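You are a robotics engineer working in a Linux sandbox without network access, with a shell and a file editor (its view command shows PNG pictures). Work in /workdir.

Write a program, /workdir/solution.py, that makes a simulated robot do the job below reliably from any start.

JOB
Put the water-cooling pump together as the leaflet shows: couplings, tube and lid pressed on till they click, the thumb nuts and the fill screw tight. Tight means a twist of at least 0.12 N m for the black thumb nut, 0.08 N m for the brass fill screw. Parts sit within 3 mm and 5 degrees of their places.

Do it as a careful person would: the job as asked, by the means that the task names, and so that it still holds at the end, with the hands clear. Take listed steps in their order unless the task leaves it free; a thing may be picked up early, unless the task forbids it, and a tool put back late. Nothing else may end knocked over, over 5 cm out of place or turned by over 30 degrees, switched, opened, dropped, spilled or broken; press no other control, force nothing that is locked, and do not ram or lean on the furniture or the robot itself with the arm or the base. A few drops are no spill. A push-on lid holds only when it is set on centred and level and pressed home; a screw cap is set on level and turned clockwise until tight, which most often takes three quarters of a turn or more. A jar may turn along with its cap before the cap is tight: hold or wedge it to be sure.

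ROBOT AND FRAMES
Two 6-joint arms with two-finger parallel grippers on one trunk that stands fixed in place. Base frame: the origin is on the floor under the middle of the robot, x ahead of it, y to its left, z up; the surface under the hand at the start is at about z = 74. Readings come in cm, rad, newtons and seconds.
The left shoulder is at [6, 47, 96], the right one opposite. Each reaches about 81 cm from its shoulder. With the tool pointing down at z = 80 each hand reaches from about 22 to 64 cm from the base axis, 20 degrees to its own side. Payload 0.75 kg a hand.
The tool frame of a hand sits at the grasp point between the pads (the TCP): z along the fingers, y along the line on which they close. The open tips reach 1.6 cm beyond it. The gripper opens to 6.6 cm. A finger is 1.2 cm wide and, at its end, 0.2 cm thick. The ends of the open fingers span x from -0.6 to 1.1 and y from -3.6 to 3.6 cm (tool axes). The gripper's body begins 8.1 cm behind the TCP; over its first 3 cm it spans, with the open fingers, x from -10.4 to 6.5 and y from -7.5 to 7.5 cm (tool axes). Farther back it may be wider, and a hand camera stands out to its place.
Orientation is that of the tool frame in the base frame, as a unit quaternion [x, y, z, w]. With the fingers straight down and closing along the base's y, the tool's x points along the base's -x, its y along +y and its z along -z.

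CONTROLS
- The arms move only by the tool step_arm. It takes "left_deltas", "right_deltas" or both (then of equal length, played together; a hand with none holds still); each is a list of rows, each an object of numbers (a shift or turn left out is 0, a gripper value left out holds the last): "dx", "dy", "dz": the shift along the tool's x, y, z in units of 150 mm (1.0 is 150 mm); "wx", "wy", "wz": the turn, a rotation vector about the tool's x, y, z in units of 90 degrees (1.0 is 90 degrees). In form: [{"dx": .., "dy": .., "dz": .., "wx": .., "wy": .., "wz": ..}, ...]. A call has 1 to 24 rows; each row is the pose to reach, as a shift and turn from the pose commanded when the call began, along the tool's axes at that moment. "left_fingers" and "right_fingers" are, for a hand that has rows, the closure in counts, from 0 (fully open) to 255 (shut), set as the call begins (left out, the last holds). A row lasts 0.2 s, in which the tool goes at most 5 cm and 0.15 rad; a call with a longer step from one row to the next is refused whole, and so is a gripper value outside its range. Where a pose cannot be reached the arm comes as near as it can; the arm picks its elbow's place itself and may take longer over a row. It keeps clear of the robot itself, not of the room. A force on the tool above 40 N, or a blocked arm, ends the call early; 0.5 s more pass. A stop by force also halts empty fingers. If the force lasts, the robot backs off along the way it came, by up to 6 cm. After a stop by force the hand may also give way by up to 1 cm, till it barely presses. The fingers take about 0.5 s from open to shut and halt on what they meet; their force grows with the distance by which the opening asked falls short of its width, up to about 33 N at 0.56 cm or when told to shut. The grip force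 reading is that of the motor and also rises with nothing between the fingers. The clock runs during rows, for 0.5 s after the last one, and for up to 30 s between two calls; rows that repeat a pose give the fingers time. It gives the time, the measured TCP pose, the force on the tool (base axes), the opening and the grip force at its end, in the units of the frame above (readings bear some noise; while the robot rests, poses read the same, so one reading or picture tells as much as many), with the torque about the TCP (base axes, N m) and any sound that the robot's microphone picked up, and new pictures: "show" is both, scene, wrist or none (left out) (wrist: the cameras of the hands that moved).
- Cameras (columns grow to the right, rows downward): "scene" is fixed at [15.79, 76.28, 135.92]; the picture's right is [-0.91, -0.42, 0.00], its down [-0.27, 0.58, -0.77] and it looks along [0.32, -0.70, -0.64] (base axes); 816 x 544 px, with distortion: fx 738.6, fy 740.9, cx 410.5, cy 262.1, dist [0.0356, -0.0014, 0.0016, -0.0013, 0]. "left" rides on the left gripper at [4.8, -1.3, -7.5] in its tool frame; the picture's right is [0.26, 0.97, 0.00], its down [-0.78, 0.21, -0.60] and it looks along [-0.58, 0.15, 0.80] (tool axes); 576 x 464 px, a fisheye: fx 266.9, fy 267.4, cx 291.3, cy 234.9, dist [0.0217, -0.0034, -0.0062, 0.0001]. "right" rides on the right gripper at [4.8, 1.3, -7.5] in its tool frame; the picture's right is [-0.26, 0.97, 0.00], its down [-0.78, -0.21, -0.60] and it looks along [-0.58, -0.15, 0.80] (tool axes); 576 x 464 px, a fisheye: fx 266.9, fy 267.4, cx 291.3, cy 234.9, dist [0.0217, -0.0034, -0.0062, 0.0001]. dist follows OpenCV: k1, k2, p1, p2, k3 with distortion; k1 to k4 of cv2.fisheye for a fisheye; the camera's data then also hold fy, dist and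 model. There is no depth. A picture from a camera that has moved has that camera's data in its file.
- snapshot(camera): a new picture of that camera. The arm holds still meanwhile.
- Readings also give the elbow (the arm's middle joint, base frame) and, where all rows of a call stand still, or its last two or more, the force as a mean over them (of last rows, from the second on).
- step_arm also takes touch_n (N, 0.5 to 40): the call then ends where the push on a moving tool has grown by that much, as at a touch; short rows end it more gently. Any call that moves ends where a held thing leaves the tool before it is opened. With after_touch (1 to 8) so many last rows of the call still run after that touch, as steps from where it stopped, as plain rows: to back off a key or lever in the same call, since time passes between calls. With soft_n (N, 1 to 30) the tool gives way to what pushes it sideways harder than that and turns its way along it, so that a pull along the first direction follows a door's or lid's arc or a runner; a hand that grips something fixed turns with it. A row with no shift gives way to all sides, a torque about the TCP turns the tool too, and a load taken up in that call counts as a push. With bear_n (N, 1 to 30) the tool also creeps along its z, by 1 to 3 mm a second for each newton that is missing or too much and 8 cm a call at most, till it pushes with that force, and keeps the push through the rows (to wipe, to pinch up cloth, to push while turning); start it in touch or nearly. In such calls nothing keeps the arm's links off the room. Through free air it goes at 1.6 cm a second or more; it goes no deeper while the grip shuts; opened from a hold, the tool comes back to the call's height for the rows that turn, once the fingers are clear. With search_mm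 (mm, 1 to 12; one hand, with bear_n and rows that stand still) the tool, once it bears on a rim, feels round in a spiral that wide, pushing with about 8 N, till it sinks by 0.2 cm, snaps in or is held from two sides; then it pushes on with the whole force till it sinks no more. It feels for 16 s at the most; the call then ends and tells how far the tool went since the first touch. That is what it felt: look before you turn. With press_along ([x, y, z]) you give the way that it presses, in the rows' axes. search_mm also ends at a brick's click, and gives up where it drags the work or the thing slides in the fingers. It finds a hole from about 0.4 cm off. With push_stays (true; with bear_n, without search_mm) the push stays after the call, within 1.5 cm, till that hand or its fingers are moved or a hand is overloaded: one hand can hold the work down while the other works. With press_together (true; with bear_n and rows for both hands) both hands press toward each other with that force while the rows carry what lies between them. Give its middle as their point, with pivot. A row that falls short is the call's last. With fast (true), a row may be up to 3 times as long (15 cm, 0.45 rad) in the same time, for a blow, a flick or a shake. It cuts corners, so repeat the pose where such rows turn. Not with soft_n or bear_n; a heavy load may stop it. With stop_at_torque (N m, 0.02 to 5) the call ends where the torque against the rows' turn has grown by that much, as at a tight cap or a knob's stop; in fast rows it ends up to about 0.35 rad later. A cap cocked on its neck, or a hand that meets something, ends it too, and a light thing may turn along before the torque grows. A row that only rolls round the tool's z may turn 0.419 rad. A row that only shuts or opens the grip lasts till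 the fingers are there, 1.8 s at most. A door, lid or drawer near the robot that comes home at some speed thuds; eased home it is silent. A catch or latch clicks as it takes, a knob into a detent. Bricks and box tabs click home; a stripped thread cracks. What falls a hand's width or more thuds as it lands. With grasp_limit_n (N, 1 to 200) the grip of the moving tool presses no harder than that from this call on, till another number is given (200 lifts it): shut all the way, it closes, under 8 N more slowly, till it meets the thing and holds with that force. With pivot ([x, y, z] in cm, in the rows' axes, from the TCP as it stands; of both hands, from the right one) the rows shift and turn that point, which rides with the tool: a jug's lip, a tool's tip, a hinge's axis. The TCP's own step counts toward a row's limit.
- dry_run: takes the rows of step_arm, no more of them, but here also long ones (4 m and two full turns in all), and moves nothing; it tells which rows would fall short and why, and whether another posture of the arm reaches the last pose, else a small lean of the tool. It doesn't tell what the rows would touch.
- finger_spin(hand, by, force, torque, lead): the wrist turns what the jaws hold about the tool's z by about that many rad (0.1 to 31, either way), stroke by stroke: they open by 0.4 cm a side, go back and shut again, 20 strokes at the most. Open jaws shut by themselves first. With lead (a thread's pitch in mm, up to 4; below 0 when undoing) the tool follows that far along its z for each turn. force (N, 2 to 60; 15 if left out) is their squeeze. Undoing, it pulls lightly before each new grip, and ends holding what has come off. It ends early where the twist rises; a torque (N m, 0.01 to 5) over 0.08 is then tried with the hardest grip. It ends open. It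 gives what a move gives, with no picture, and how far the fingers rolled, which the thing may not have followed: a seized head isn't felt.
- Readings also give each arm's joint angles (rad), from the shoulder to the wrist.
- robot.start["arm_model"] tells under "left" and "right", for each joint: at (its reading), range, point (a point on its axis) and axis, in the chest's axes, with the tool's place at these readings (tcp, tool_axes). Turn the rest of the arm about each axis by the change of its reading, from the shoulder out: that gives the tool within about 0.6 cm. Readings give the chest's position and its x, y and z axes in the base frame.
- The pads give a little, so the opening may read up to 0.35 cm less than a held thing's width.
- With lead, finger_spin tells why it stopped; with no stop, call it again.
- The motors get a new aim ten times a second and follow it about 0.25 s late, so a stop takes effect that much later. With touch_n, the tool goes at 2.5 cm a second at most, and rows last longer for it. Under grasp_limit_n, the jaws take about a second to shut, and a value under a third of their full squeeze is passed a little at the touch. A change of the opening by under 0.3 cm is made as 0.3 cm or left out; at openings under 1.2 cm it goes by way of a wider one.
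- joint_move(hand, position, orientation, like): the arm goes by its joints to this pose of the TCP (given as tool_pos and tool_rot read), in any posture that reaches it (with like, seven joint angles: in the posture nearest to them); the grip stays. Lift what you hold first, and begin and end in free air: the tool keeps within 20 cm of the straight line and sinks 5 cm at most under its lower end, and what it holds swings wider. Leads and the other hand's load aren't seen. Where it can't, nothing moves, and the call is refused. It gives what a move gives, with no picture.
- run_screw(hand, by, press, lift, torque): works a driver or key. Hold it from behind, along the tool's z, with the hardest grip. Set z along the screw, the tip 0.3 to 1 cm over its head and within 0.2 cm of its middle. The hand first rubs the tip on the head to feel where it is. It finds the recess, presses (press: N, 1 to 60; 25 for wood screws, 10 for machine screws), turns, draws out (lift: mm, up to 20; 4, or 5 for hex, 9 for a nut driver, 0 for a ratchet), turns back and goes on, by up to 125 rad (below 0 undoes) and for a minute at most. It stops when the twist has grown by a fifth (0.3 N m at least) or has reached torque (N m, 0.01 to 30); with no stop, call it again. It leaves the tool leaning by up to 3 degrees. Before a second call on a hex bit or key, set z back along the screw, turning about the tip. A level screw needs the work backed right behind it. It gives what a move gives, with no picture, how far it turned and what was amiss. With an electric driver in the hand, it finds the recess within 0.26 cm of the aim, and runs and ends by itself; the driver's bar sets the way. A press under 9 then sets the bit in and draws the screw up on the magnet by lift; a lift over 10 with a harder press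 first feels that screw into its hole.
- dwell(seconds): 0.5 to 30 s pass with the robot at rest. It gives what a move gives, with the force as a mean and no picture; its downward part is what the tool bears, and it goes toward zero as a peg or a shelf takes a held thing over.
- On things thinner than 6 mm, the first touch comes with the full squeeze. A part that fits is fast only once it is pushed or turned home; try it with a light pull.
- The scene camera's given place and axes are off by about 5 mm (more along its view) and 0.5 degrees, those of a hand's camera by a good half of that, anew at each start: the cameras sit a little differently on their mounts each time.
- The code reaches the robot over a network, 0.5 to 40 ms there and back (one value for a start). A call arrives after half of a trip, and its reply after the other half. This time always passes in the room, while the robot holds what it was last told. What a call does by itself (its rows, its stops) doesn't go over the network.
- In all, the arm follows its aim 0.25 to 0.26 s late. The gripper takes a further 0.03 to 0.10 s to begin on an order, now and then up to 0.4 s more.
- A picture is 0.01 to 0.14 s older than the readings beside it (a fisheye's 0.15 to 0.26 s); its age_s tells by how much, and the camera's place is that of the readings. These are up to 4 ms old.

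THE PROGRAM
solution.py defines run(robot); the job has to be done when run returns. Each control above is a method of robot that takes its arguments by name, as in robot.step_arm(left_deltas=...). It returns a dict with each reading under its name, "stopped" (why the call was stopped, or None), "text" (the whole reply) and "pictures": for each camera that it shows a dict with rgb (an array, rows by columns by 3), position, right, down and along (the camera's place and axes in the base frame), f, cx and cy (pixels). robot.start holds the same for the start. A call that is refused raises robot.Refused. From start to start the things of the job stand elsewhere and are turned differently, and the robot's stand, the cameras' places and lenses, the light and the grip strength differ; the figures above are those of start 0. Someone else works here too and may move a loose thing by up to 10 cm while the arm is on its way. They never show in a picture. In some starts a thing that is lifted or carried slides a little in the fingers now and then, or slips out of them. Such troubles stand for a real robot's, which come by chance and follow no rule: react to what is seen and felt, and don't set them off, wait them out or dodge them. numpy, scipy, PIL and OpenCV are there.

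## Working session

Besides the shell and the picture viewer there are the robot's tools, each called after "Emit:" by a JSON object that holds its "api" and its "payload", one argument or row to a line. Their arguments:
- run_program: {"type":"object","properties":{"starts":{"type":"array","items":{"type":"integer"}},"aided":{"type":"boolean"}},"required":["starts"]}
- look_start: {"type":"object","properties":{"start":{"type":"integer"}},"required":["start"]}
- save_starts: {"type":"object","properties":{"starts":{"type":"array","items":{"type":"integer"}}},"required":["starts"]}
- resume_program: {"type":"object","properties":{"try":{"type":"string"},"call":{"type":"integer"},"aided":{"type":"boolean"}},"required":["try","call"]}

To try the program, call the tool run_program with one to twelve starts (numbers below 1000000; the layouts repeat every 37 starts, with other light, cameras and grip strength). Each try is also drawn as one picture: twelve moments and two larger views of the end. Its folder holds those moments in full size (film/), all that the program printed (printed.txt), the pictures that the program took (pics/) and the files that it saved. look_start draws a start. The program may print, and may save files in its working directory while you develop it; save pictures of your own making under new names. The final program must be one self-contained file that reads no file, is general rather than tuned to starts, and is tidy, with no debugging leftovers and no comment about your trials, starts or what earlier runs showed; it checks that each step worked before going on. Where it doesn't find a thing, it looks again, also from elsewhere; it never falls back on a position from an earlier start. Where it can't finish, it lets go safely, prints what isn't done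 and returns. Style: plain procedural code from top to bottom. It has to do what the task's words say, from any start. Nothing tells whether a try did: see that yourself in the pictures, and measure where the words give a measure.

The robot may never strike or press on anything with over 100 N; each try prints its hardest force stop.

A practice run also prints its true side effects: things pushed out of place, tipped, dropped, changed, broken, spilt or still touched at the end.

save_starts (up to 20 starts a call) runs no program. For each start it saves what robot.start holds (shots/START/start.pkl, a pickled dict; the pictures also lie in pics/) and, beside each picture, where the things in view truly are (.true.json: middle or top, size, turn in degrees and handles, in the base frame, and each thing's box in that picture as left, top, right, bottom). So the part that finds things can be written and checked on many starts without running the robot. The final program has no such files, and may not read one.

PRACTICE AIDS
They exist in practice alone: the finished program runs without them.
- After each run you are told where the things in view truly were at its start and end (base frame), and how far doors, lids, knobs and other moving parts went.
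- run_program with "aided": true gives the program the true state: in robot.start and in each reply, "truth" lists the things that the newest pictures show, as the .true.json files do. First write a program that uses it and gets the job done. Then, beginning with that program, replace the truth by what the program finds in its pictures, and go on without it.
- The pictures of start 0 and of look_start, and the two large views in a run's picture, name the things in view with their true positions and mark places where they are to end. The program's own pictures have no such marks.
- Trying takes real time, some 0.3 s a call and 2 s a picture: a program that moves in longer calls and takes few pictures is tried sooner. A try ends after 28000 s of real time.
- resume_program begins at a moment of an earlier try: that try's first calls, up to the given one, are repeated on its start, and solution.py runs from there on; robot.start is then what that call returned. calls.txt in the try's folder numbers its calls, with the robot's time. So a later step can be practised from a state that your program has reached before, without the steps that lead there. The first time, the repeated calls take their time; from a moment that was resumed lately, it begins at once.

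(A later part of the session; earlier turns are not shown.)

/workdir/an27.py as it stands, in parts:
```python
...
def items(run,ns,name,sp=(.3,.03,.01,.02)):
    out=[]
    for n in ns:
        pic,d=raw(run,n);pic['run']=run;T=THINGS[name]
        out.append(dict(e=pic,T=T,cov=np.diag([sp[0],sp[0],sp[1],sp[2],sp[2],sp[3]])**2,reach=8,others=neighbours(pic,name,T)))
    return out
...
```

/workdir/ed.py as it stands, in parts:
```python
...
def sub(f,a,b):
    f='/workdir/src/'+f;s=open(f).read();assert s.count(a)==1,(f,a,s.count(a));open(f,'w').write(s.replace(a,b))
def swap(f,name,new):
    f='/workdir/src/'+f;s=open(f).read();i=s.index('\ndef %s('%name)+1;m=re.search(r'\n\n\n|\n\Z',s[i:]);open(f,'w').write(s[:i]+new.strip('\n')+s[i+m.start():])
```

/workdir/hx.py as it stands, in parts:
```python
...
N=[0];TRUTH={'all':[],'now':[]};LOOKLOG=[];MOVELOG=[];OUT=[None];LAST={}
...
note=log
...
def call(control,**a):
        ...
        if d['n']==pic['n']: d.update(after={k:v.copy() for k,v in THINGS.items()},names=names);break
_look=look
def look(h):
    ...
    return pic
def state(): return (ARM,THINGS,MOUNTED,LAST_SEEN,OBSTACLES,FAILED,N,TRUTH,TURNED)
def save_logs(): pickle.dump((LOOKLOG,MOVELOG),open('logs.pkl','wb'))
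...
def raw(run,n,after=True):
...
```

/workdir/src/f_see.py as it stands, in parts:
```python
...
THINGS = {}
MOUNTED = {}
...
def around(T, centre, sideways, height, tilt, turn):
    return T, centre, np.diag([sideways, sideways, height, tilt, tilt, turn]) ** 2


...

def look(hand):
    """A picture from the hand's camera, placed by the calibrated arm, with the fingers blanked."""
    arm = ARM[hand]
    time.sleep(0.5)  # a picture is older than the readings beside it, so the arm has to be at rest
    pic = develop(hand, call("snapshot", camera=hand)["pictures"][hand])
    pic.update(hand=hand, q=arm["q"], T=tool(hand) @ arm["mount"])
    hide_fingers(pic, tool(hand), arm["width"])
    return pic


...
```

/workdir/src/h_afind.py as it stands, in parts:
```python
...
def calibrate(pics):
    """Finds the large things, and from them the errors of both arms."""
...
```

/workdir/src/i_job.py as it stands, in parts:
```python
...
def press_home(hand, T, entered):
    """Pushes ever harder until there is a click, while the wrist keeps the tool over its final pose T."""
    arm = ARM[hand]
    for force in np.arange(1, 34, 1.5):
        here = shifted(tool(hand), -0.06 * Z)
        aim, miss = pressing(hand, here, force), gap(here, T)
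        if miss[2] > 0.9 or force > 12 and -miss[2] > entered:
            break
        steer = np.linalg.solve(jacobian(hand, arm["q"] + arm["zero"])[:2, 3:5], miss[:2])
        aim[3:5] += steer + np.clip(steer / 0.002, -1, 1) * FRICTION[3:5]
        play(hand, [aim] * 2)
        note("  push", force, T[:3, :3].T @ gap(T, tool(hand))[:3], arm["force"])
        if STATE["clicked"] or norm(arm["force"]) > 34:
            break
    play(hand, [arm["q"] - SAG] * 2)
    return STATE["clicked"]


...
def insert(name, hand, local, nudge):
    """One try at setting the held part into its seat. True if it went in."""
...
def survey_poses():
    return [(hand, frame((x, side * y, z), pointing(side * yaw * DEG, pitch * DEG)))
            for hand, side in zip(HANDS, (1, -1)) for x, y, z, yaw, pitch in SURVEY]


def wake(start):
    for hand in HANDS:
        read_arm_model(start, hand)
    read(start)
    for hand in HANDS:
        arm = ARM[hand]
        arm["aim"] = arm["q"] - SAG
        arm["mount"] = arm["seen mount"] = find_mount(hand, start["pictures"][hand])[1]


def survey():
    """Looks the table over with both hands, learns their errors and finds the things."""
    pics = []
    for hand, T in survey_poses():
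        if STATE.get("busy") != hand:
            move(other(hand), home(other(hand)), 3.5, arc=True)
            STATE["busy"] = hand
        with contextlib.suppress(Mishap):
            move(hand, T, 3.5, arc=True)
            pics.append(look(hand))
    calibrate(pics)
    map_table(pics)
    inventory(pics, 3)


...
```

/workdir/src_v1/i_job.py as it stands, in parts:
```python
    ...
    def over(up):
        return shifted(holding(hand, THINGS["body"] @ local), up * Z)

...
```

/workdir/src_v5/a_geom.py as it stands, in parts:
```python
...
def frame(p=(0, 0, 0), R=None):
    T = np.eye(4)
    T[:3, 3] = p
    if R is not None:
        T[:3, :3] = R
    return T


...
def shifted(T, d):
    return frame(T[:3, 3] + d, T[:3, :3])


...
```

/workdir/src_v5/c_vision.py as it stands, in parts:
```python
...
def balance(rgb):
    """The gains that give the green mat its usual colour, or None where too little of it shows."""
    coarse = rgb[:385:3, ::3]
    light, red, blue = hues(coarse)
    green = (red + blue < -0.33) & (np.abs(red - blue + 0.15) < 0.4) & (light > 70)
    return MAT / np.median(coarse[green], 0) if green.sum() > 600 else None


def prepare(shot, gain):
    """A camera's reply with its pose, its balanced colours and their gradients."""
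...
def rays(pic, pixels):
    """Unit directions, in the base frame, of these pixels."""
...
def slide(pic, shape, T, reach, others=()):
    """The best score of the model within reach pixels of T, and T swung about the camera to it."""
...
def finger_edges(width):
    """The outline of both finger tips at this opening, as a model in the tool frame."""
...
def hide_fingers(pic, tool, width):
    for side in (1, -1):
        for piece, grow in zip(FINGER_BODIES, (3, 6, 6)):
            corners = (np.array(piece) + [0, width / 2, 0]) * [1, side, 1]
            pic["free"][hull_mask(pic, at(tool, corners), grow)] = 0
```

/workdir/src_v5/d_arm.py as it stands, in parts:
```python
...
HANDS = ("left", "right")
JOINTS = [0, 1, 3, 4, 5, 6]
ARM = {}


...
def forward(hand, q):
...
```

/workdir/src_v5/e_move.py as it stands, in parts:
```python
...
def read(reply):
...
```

View /workdir/v/a.png

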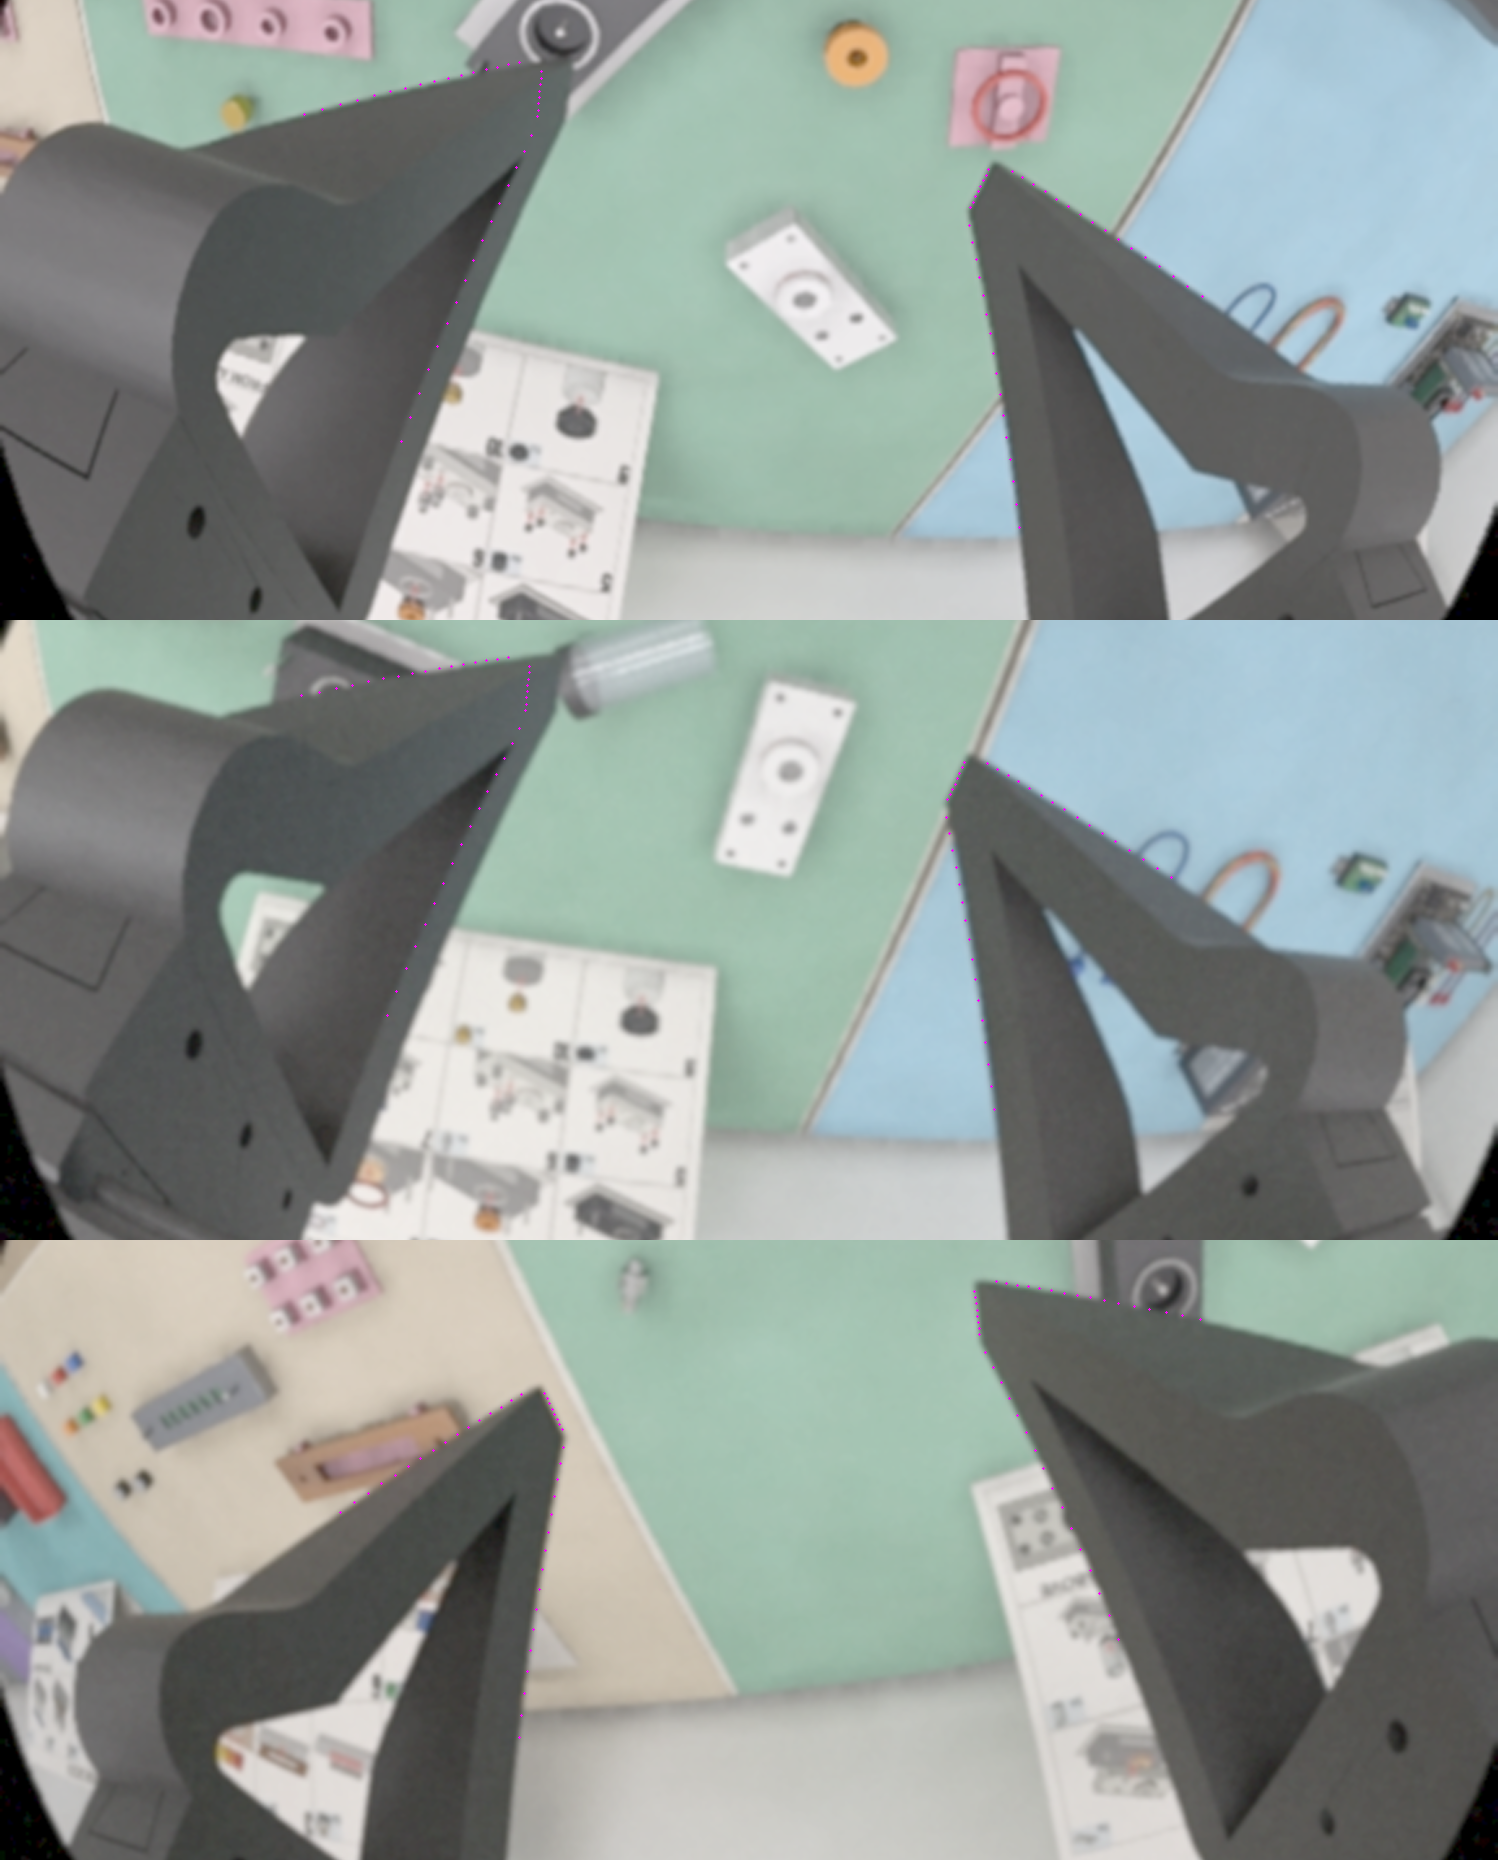

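```bash
cd /workdir
cat > /tmp/p.py <<'E'
import sys; sys.path.insert(0,'/workdir')
from ed import *
swap('f_see.py','develop','''
def shoot(hand):
    """A picture from the hand's camera, with the readings that go with it."""
    time.sleep(0.5)  # a picture is older than the readings beside it, so the arm has to be at rest
    shot = call("snapshot", camera=hand)["pictures"][hand]
    return {**shot, "hand": hand, "q": ARM[hand]["q"], "opening": ARM[hand]["width"]}


def develop(shot):
    """The picture balanced, placed by the calibrated arm, and with the fingers blanked."""
    hand, arm, gain = shot["hand"], ARM[shot["hand"]], balance(shot["rgb"])
    if gain is not None:
        arm["gain"] = gain
    T = forward(hand, shot["q"] + arm["zero"])
    pic = {**prepare(shot, arm["gain"]), "hand": hand, "q": shot["q"], "T": T @ arm["mount"]}
    hide_fingers(pic, T, shot["opening"])
    return pic
''')
swap('f_see.py','look','''
def look(hand):
    return develop(shoot(hand))
''')
swap('f_see.py','find_mount','''
def find_mount(hand, shots):
    """Finds where the camera sits on the hand, from the open fingers in the mean of its pictures."""
    arm, mean = ARM[hand], np.mean([shot["rgb"] for shot in shots], 0)
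    arm["gain"] = np.median([gain for shot in shots for gain in [balance(shot["rgb"])] if gain is not None], 0)
    pic, bare = (prepare({**shots[0], "rgb": rgb}, arm["gain"]) for rgb in (mean, np.maximum(mean, 70 / arm["gain"])))
    given, model = forward(hand, shots[0]["q"]), finger_edges(OPEN)
    prior = around(given, pic["T"][:3, 3], 0.25, 0.25, 0.005, 0.005)
    starts = [slide(bare, model, shifted(given, depth * pic["T"][:3, 2]), 24)[1] for depth in (-0.6, 0, 0.6)]
    T = max((fit(bare, model, start, prior, reaches=(12, 6, 3)) for start in starts), key=lambda found: found[1])[0]
    T, score, _, _ = fit(pic, model, T, prior, reaches=(2, 2))
    note("mount", hand, score, gap(inv(given) @ pic["T"], inv(T) @ pic["T"]) * [1, 1, 1, 57, 57, 57])
    arm["mount"] = arm["seen mount"] = inv(T) @ pic["T"]
    hide_fingers(pic, T, OPEN)
    arm["camera"] = {key: pic[key] for key in ("f", "fy", "cx", "cy", "dist")}
    coarse = np.indices(pic["free"].shape)[::-1, ::2, ::2].transpose(1, 2, 0) + 0.5
    arm["camera"].update(free=cv2.erode(pic["free"], np.ones((21, 21), np.uint8)), rays=rays({**pic, "T": frame()}, coarse))
''')
sub('d_arm.py','ARM = {}\n','OPEN = 6.6\nARM = {}\n')
sub('i_job.py','''        arm = ARM[hand]
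        arm["aim"] = arm["q"] - SAG
        arm["mount"] = arm["seen mount"] = find_mount(hand, start["pictures"][hand])[1]
''','''        ARM[hand]["aim"] = ARM[hand]["q"] - SAG
''')
sub('i_job.py','''    pics = []
    for hand, T in survey_poses():''','''    shots = []
    for hand, T in survey_poses():''')
sub('i_job.py','''            pics.append(look(hand))
    calibrate(pics)''','''            shots.append(shoot(hand))
    for hand in HANDS:
        find_mount(hand, [shot for shot in shots if shot["hand"] == hand])
    pics = [develop(shot) for shot in shots]
    calibrate(pics)''')
s=open('/workdir/hx.py').read()
a=s.index('_look=look');b=s.index('def state()')
s=s[:a]+'''_shoot=shoot;_develop=develop
def shoot(h):
    shot=_shoot(h);a=ARM[h];shot['n']=N[0]
    os.makedirs('raw',exist_ok=True);cv2.imwrite(f'raw/{N[0]:04d}.png',shot['rgb'][:390,:,::-1],[cv2.IMWRITE_PNG_COMPRESSION,1])
    LOOKLOG.append(dict(n=N[0],hand=h,shot={k:v for k,v in shot.items() if k!='rgb'},q=a['q'].copy(),w=a['width'],held=a['held'],grip=a.get('grip'),taken=a.get('taken'),things={k:v.copy() for k,v in THINGS.items()},mounted=dict(MOUNTED),truth=LAST['r'].get('truth')))
    return shot
def develop(shot):
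    pic=_develop(shot);pic['n']=shot.get('n');h=shot['hand']
    for d in LOOKLOG[::-1]:
        if d['n']==pic['n']: d.update(T=pic['T'],tool=pic['T']@inv(ARM[h]['mount']),gain=ARM[h]['gain']);break
    return pic
def survey_shots(run):
    raw(run,10);out=[]
    for d in LAST['looks'][:20]: out.append({**d['shot'],'rgb':cv2.imread(f"/workdir/runs/{run}/raw/{d['n']:04d}.png")[...,::-1],'hand':d['hand'],'q':d['q'],'opening':d['w'],'n':d['n']})
    return out
'''+s[b:]
open('/workdir/hx.py','w').write(s)
E
python3 /tmp/p.py; cat > cal3.py <<'E'
import hx
from hx import *
P_=hx._print
for run in sorted(os.path.basename(os.path.dirname(f)) for f in glob.glob('runs/04[1-7]*/logs.pkl')):
    if not glob.glob(f'runs/{run}/ck/44_*'): continue
    S=survey_shots(run);o=[]
    for h in HANDS:
        old=ARM[h]['seen mount'];hx.note=lambda *a:o.extend([round(a[2],2),a[3]])
        find_mount(h,[s for s in S if s['hand']==h]);o.append(gap(old,ARM[h]['mount'])[:3])
    P_(run[4:],*o)
E
python3 cal3.py
```

```text
start1 1.0 [ 0.12 -0.46 -0.17  0.01 -0.09 -0.09] [ 0.01  0.   -0.02] 1.0 [-0.18 -0.    0.08 -0.01 -0.16  0.07] [ 0.01  0.01 -0.02]
start10 1.0 [-0.35  0.17  0.21 -0.13 -0.16 -0.07] [ 0.01 -0.   -0.02] 1.0 [ 0.16  0.29  0.03 -0.06  0.08 -0.01] [ 0.01  0.01 -0.01]
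start11 1.0 [-0.13  0.3  -0.08 -0.35  0.11 -0.03] [-0.01  0.   -0.01] 1.0 [ 0.21  0.06 -0.21  0.08 -0.1  -0.15] [ 0.01 -0.    0.01]
start12 1.0 [ 0.12  0.04  0.21 -0.08  0.17 -0.04] [-0.01 -0.   -0.01] 1.0 [ 0.   -0.04 -0.05 -0.05  0.05 -0.03] [-0.01  0.01 -0.01]
start2 1.0 [-0.12 -0.17 -0.03 -0.06 -0.06 -0.09] [-0.01  0.    0.01] 1.0 [-0.13  0.03  0.1  -0.04 -0.   -0.04] [-0.01  0.    0.01]
start27 1.0 [ 0.32 -0.12  0.    0.03  0.11 -0.23] [ 0.   -0.01 -0.01] 1.0 [-0.23  0.25  0.39 -0.17  0.18 -0.13] [ 0.01  0.   -0.01]
start3 1.0 [ 0.34 -0.42 -0.12  0.07  0.24  0.04] [ 0.17 -0.32 -0.65] 1.0 [-0.11 -0.1   0.11 -0.15 -0.12  0.21] [ 0.01  0.01 -0.  ]
start4 1.0 [ 0.08  0.01  0.07 -0.13  0.23  0.01] [ 0.    0.01 -0.  ] 1.0 [-0.12  0.08  0.09  0.07 -0.02  0.21] [-0.    0.   -0.01]
start5 1.0 [ 0.11 -0.21  0.03  0.11  0.08  0.18] [ 0.   -0.01  0.01] 1.0 [-0.85 -0.29  0.68 -0.08 -0.18  0.14] [-0.05 -0.1   0.21]
start6 1.0 [ 0.09  0.19 -0.19 -0.18  0.08  0.42] [-0.  0. -0.] 1.0 [-0.23 -0.13  0.06 -0.13 -0.08  0.18] [-0.    0.02  0.  ]
start8 1.0 [-0.14  0.28  0.01 -0.23  0.01  0.22] [ 0.   -0.   -0.01] 1.0 [-0.16 -0.02 -0.09  0.09  0.07  0.13] [-0.    0.02 -0.01]
start9 1.0 [ 0.09  0.   -0.16  0.04  0.21 -0.1 ] [-0.01 -0.02  0.01] 1.0 [-0.19  0.2   0.33  0.02  0.04 -0.03] [-0.01 -0.01  0.01]
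start11 1.0 [-0.16  0.29 -0.07 -0.18  0.09 -0.09] [-0.01 -0.01 -0.01] 1.0 [ 0.19  0.03 -0.22  0.09 -0.1  -0.18] [0.   0.   0.01]
start12 1.0 [ 0.12  0.04  0.2  -0.2   0.27  0.04] [ 0.    0.   -0.01] 1.0 [-0.   -0.05 -0.04 -0.12  0.02  0.04] [-0.01  0.01 -0.01]
start2 1.0 [-0.06 -0.18 -0.06  0.04  0.17 -0.13] [ 0.01 -0.    0.03] 1.0 [-0.09  0.04  0.12  0.06 -0.02 -0.15] [-0.01  0.    0.01]
start9 1.0 [ 0.1   0.05 -0.17 -0.03  0.24 -0.1 ] [-0.01 -0.01  0.01] 1.0 [-0.19  0.2   0.31  0.02  0.03 -0.04] [-0.01 -0.01  0.01]
start2 1.0 [-0.12 -0.16 -0.03 -0.04 -0.05 -0.19] [-0.01  0.01  0.01] 1.0 [-0.11  0.02  0.13  0.02  0.   -0.11] [-0.01  0.    0.01]
start3 1.0 [ 0.35 -0.41 -0.11  0.02  0.21  0.12] [ 0.16 -0.32 -0.65] 1.0 [-0.13 -0.07  0.13 -0.06 -0.17  0.11] [ 0.    0.01 -0.01]
start6 1.0 [ 0.07  0.18 -0.21 -0.17  0.19  0.42] [ 0. -0.  0.] 1.0 [-0.2  -0.14  0.05 -0.07 -0.05  0.17] [-0.    0.01 -0.  ]
start9 1.0 [ 0.1   0.   -0.15  0.08  0.16 -0.21] [-0.02 -0.01  0.  ] 1.0 [-0.2   0.2   0.32  0.04  0.09 -0.04] [-0.01 -0.01  0.01]
start20 1.0 [ 0.25 -0.06 -0.15 -0.15  0.15 -0.08] [-0.01  0.    0.02] 1.0 [ 0.39  0.06 -0.27  0.04  0.22  0.03] [-0.    0.    0.02]
start25 1.0 [ 0.33  0.22 -0.34 -0.15  0.15 -0.1 ] [-0.   -0.    0.02] 1.0 [-0.16 -0.01 -0.45  0.02 -0.28  0.02] [-0.01 -0.01 -0.  ]
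start3 1.0 [ 0.35 -0.4  -0.12  0.03  0.2   0.17] [ 0.16 -0.33 -0.65] 1.0 [-0.13 -0.07  0.12 -0.02 -0.07  0.11] [ 0.01  0.   -0.  ]
start33 1.0 [-0.05  0.16  0.05  0.03  0.09 -0.09] [-0.    0.01  0.01] 1.0 [-0.1   0.05  0.27 -0.13 -0.07  0.19] [-0.01 -0.01  0.01]
start13 1.0 [ 0.24 -0.04 -0.65 -0.03  0.02 -0.04] [ 0.2  -0.34 -0.7 ] 1.0 [ 0.34 -0.04 -0.05 -0.03  0.03  0.01] [0.   0.   0.02]
start14 1.0 [-0.62  0.04  0.27  0.02 -0.29 -0.08] [ 0.   -0.01 -0.01] 1.0 [ 0.06 -0.04  0.03  0.05  0.1  -0.05] [ 0.    0.01 -0.  ]
start16 1.0 [ 0.28  0.05  0.1   0.03  0.2  -0.24] [-0.    0.    0.01] 1.0 [-0.15 -0.   -0.06 -0.06 -0.07  0.11] [-0.    0.01 -0.  ]
start17 1.0 [-0.22  0.17  0.3  -0.18  0.07 -0.31] [-0.01 -0.01  0.02] 1.0 [ 0.21  0.29 -0.26 -0.04 -0.11  0.12] [0.   0.02 0.02]
```

```bash
cd /workdir; wc -l src/*; cat hx.py
```

```text
    88 src/a_geom.py
    75 src/b_models.py
   320 src/c_vision.py
   138 src/d_arm.py
    91 src/e_move.py
   127 src/f_see.py
   414 src/g_plan.py
   251 src/h_afind.py
   375 src/h_handle.py
   450 src/i_job.py
  2329 total
"""Dev harness: runs src/ with logging, truth comparisons and checkpoints."""
import glob,pickle,sys,time,os,traceback
SRC=os.environ.get('SRC','/workdir/src')
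for f in sorted(glob.glob(SRC+'/[a-y]_*.py')): exec(compile(open(f).read(),f,'exec'))
np.set_printoptions(suppress=True,precision=2,linewidth=200)
N=[0];TRUTH={'all':[],'now':[]};LOOKLOG=[];MOVELOG=[];OUT=[None];LAST={}
KIND={'pump body':'body','orange impeller':'impeller','red seal ring':'ring','white pump top':'top','blue strainer':'strainer','black thumb nut':'nut','chrome hose coupling':'coupling','clear reservoir tube':'tube','black reservoir lid':'lid','brass fill screw':'screw','fitting holder':'fitting holder','seal holder':'seal holder'}
def log(*a):
    if OUT[0] is None: OUT[0]=open('log.txt','a')
    print(f"{N[0]:4d}",*[round(float(x),2) if isinstance(x,(float,np.floating)) else x for x in a],file=OUT[0],flush=True)
note=log
_print=print
def print(*a,**k):
    if 'file' in k: return _print(*a,**k)
    log('PRINT',*a);LAST.setdefault('msgs',[]).append(f"{N[0]} "+' '.join(map(str,a)))
_call=call
def call(control,**a):
    N[0]+=1;r=_call(control,**a);LAST['r']=r;LAST['t']=r.get('t',LAST.get('t'))
    if r.get('truth') and control=='snapshot':
        TRUTH['now']=r['truth']
        for t in r['truth']:
            if t['name']=='pump body': TRUTH['b']=t
    extra=[l for l in r['text'].split('\n') if l and not l.startswith(('t:','left_','right_','chest','left joints','right joints','truth','stops so far'))]
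    if control=='step_arm' and (extra or r['stopped']) and not any('torque grew' in x for x in extra): log('  >',[x[:200] for x in extra] or r['stopped'])
    if control=='step_arm':
        h='left' if 'left_deltas' in a else 'right';MOVELOG.append((N[0],h,ARM[h]['q'].copy(),ARM[h]['force'].copy(),ARM[h]['width'],ARM[h]['held']))
    return r
def pose_of(name): return THINGS[name] if name in THINGS else THINGS['body']@frame(MOUNTED[name])
def truth_of(name):
    C=[t for t in TRUTH['now'] if KIND.get(t['name'])==kind(name)]
    return min(C,key=lambda t:norm(np.array(t['centre'])-middle(name,pose_of(name)))) if C else None
def seen(tag,name,*a):
    fresh=LAST['r'].get('pictures');off=at(inv(THINGS['body']),pose_of(name)[:3,3])-SEATS[name]
    if not fresh and tag in SNAP and TRUTH['now']: call('snapshot',camera=STATE['busy']);fresh=True
    t=truth_of(name) if fresh else None;s=''
    if t and 'b' in TRUTH:
        b=TRUTH['b'];B=frame(b['centre'][:2]+[74],spin(b['yaw']*DEG));p=at(inv(B),t['centre'][:2]+[t['foot_top_z'][0]])-SEATS[name]
        e=tool(STATE['busy'])[:3,:3].T@THINGS['body'][:3,:3]@(off-p)
        s=f"TRUE {p} tilt {t['tilt']} yaw {t['yaw']-b['yaw']:.0f} ERR {e} {STATE['busy']}"
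    log(tag,name,off,*a,s)
SNAP=set()
def draw(pic,items,z=2,gamma=.7):
    im=(255*(pic['rgb'][...,::-1]/255.)**gamma).astype(np.uint8)
    im=cv2.resize(im,None,fx=z,fy=z,interpolation=cv2.INTER_CUBIC)
    for k,(sh,T) in enumerate(items):
        e=edges(pic,sh,T,[it for j,it in enumerate(items) if j!=k])
        for u in e['pixels']: cv2.circle(im,tuple(((u+.5)*z-.5).round().astype(int)),1 if z>2 else 0,(255,0,255) if k==0 else (0,255,255),-1)
    return im
def show(pic,*names):
    for d in LOOKLOG[::-1]:
        if d['n']==pic['n']: d.update(after={k:v.copy() for k,v in THINGS.items()},names=names);break
_shoot=shoot;_develop=develop
def shoot(h):
    shot=_shoot(h);a=ARM[h];shot['n']=N[0]
    os.makedirs('raw',exist_ok=True);cv2.imwrite(f'raw/{N[0]:04d}.png',shot['rgb'][:390,:,::-1],[cv2.IMWRITE_PNG_COMPRESSION,1])
    LOOKLOG.append(dict(n=N[0],hand=h,shot={k:v for k,v in shot.items() if k!='rgb'},q=a['q'].copy(),w=a['width'],held=a['held'],grip=a.get('grip'),taken=a.get('taken'),things={k:v.copy() for k,v in THINGS.items()},mounted=dict(MOUNTED),truth=LAST['r'].get('truth')))
    return shot
def develop(shot):
    pic=_develop(shot);pic['n']=shot.get('n');h=shot['hand']
    for d in LOOKLOG[::-1]:
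        if d['n']==pic['n']: d.update(T=pic['T'],tool=pic['T']@inv(ARM[h]['mount']),gain=ARM[h]['gain']);break
    return pic
def survey_shots(run):
    raw(run,10);out=[]
    for d in LAST['looks'][:20]: out.append({**d['shot'],'rgb':cv2.imread(f"/workdir/runs/{run}/raw/{d['n']:04d}.png")[...,::-1],'hand':d['hand'],'q':d['q'],'opening':d['w'],'n':d['n']})
    return out
def state(): return (ARM,THINGS,MOUNTED,LAST_SEEN,OBSTACLES,FAILED,N,TRUTH,TURNED)
def save_logs(): pickle.dump((LOOKLOG,MOVELOG),open('logs.pkl','wb'))
LIMIT={'mishaps':9,'t':3200}
def mark(name):
    if len(LAST.get('msgs',[]))>=LIMIT['mishaps'] or LAST['t']>LIMIT['t']: raise RuntimeError('dev guard')
    log('=====',name,'t',LAST['t'],'cpu',time.process_time());os.makedirs('ck',exist_ok=True)
    pickle.dump((state(),{k:v for k,v in STATE.items() if k!='robot'}),open(f"ck/{N[0]}_{LAST['t']:.1f}_{ARM['left']['q'].sum()+ARM['right']['q'].sum():.3f}.pkl",'wb'));save_logs()
def restore(f):
    old,st=pickle.load(open(f,'rb'));STATE.update(st)
    for a,b in zip(state(),old): a.clear();a.update(b) if isinstance(a,dict) else a.extend(b)
def resume(robot):
    STATE['robot']=robot;s=robot.start;LAST['t']=s['t'];LAST['r']=s
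    for f in sorted(glob.glob('/workdir/runs/*/ck/*.pkl'),key=lambda f:abs(float(os.path.basename(f).split('_')[1])-s['t']))[:20]:
        restore(f)
        if all(norm(forward(h,ARM[h]['q'])[:3,3]-s[h+'_tool_pos'])<.1 for h in HANDS): log('resumed',f);return
    raise SystemExit('no checkpoint')
def main(robot,upto=None):
    try:
        if robot.start['t']>0: resume(robot);assemble();finish()
        else: run(robot)
    except Exception: log('CRASH',traceback.format_exc());_print(traceback.format_exc()[-400:])
    save_logs();log('END t',LAST['t'],'cpu',time.process_time())
    _print(len(MOUNTED),'mounted;',len(LAST.get('msgs',[]))-1,'mishaps')
def raw(run,n,after=True):
    if LAST.get('run')!=run:
        LAST['run']=run;LAST['looks']=pickle.load(open(f'/workdir/runs/{run}/logs.pkl','rb'))[0]
        restore(max(glob.glob(f'/workdir/runs/{run}/ck/*.pkl'),key=lambda f:int(os.path.basename(f).split('_')[0])))
    d=min(LAST['looks'],key=lambda d:abs(d['n']-n));rgb=cv2.imread(f"/workdir/runs/{run}/raw/{d['n']:04d}.png")[...,::-1]
    pic=prepare({**d['shot'],'rgb':rgb},d['gain']);pic.update(T=d['T'],hand=d['hand'],q=d['q'],n=d['n']);hide_fingers(pic,d['tool'],d['w'])
    THINGS.clear();THINGS.update(d.get('after',d['things']) if after else d['things']);MOUNTED.clear();MOUNTED.update(d['mounted'])
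    ARM[d['hand']].update(q=d['q'],width=d['w'],held=d['held'],grip=d['grip'],taken=d['taken']);return pic,d
```

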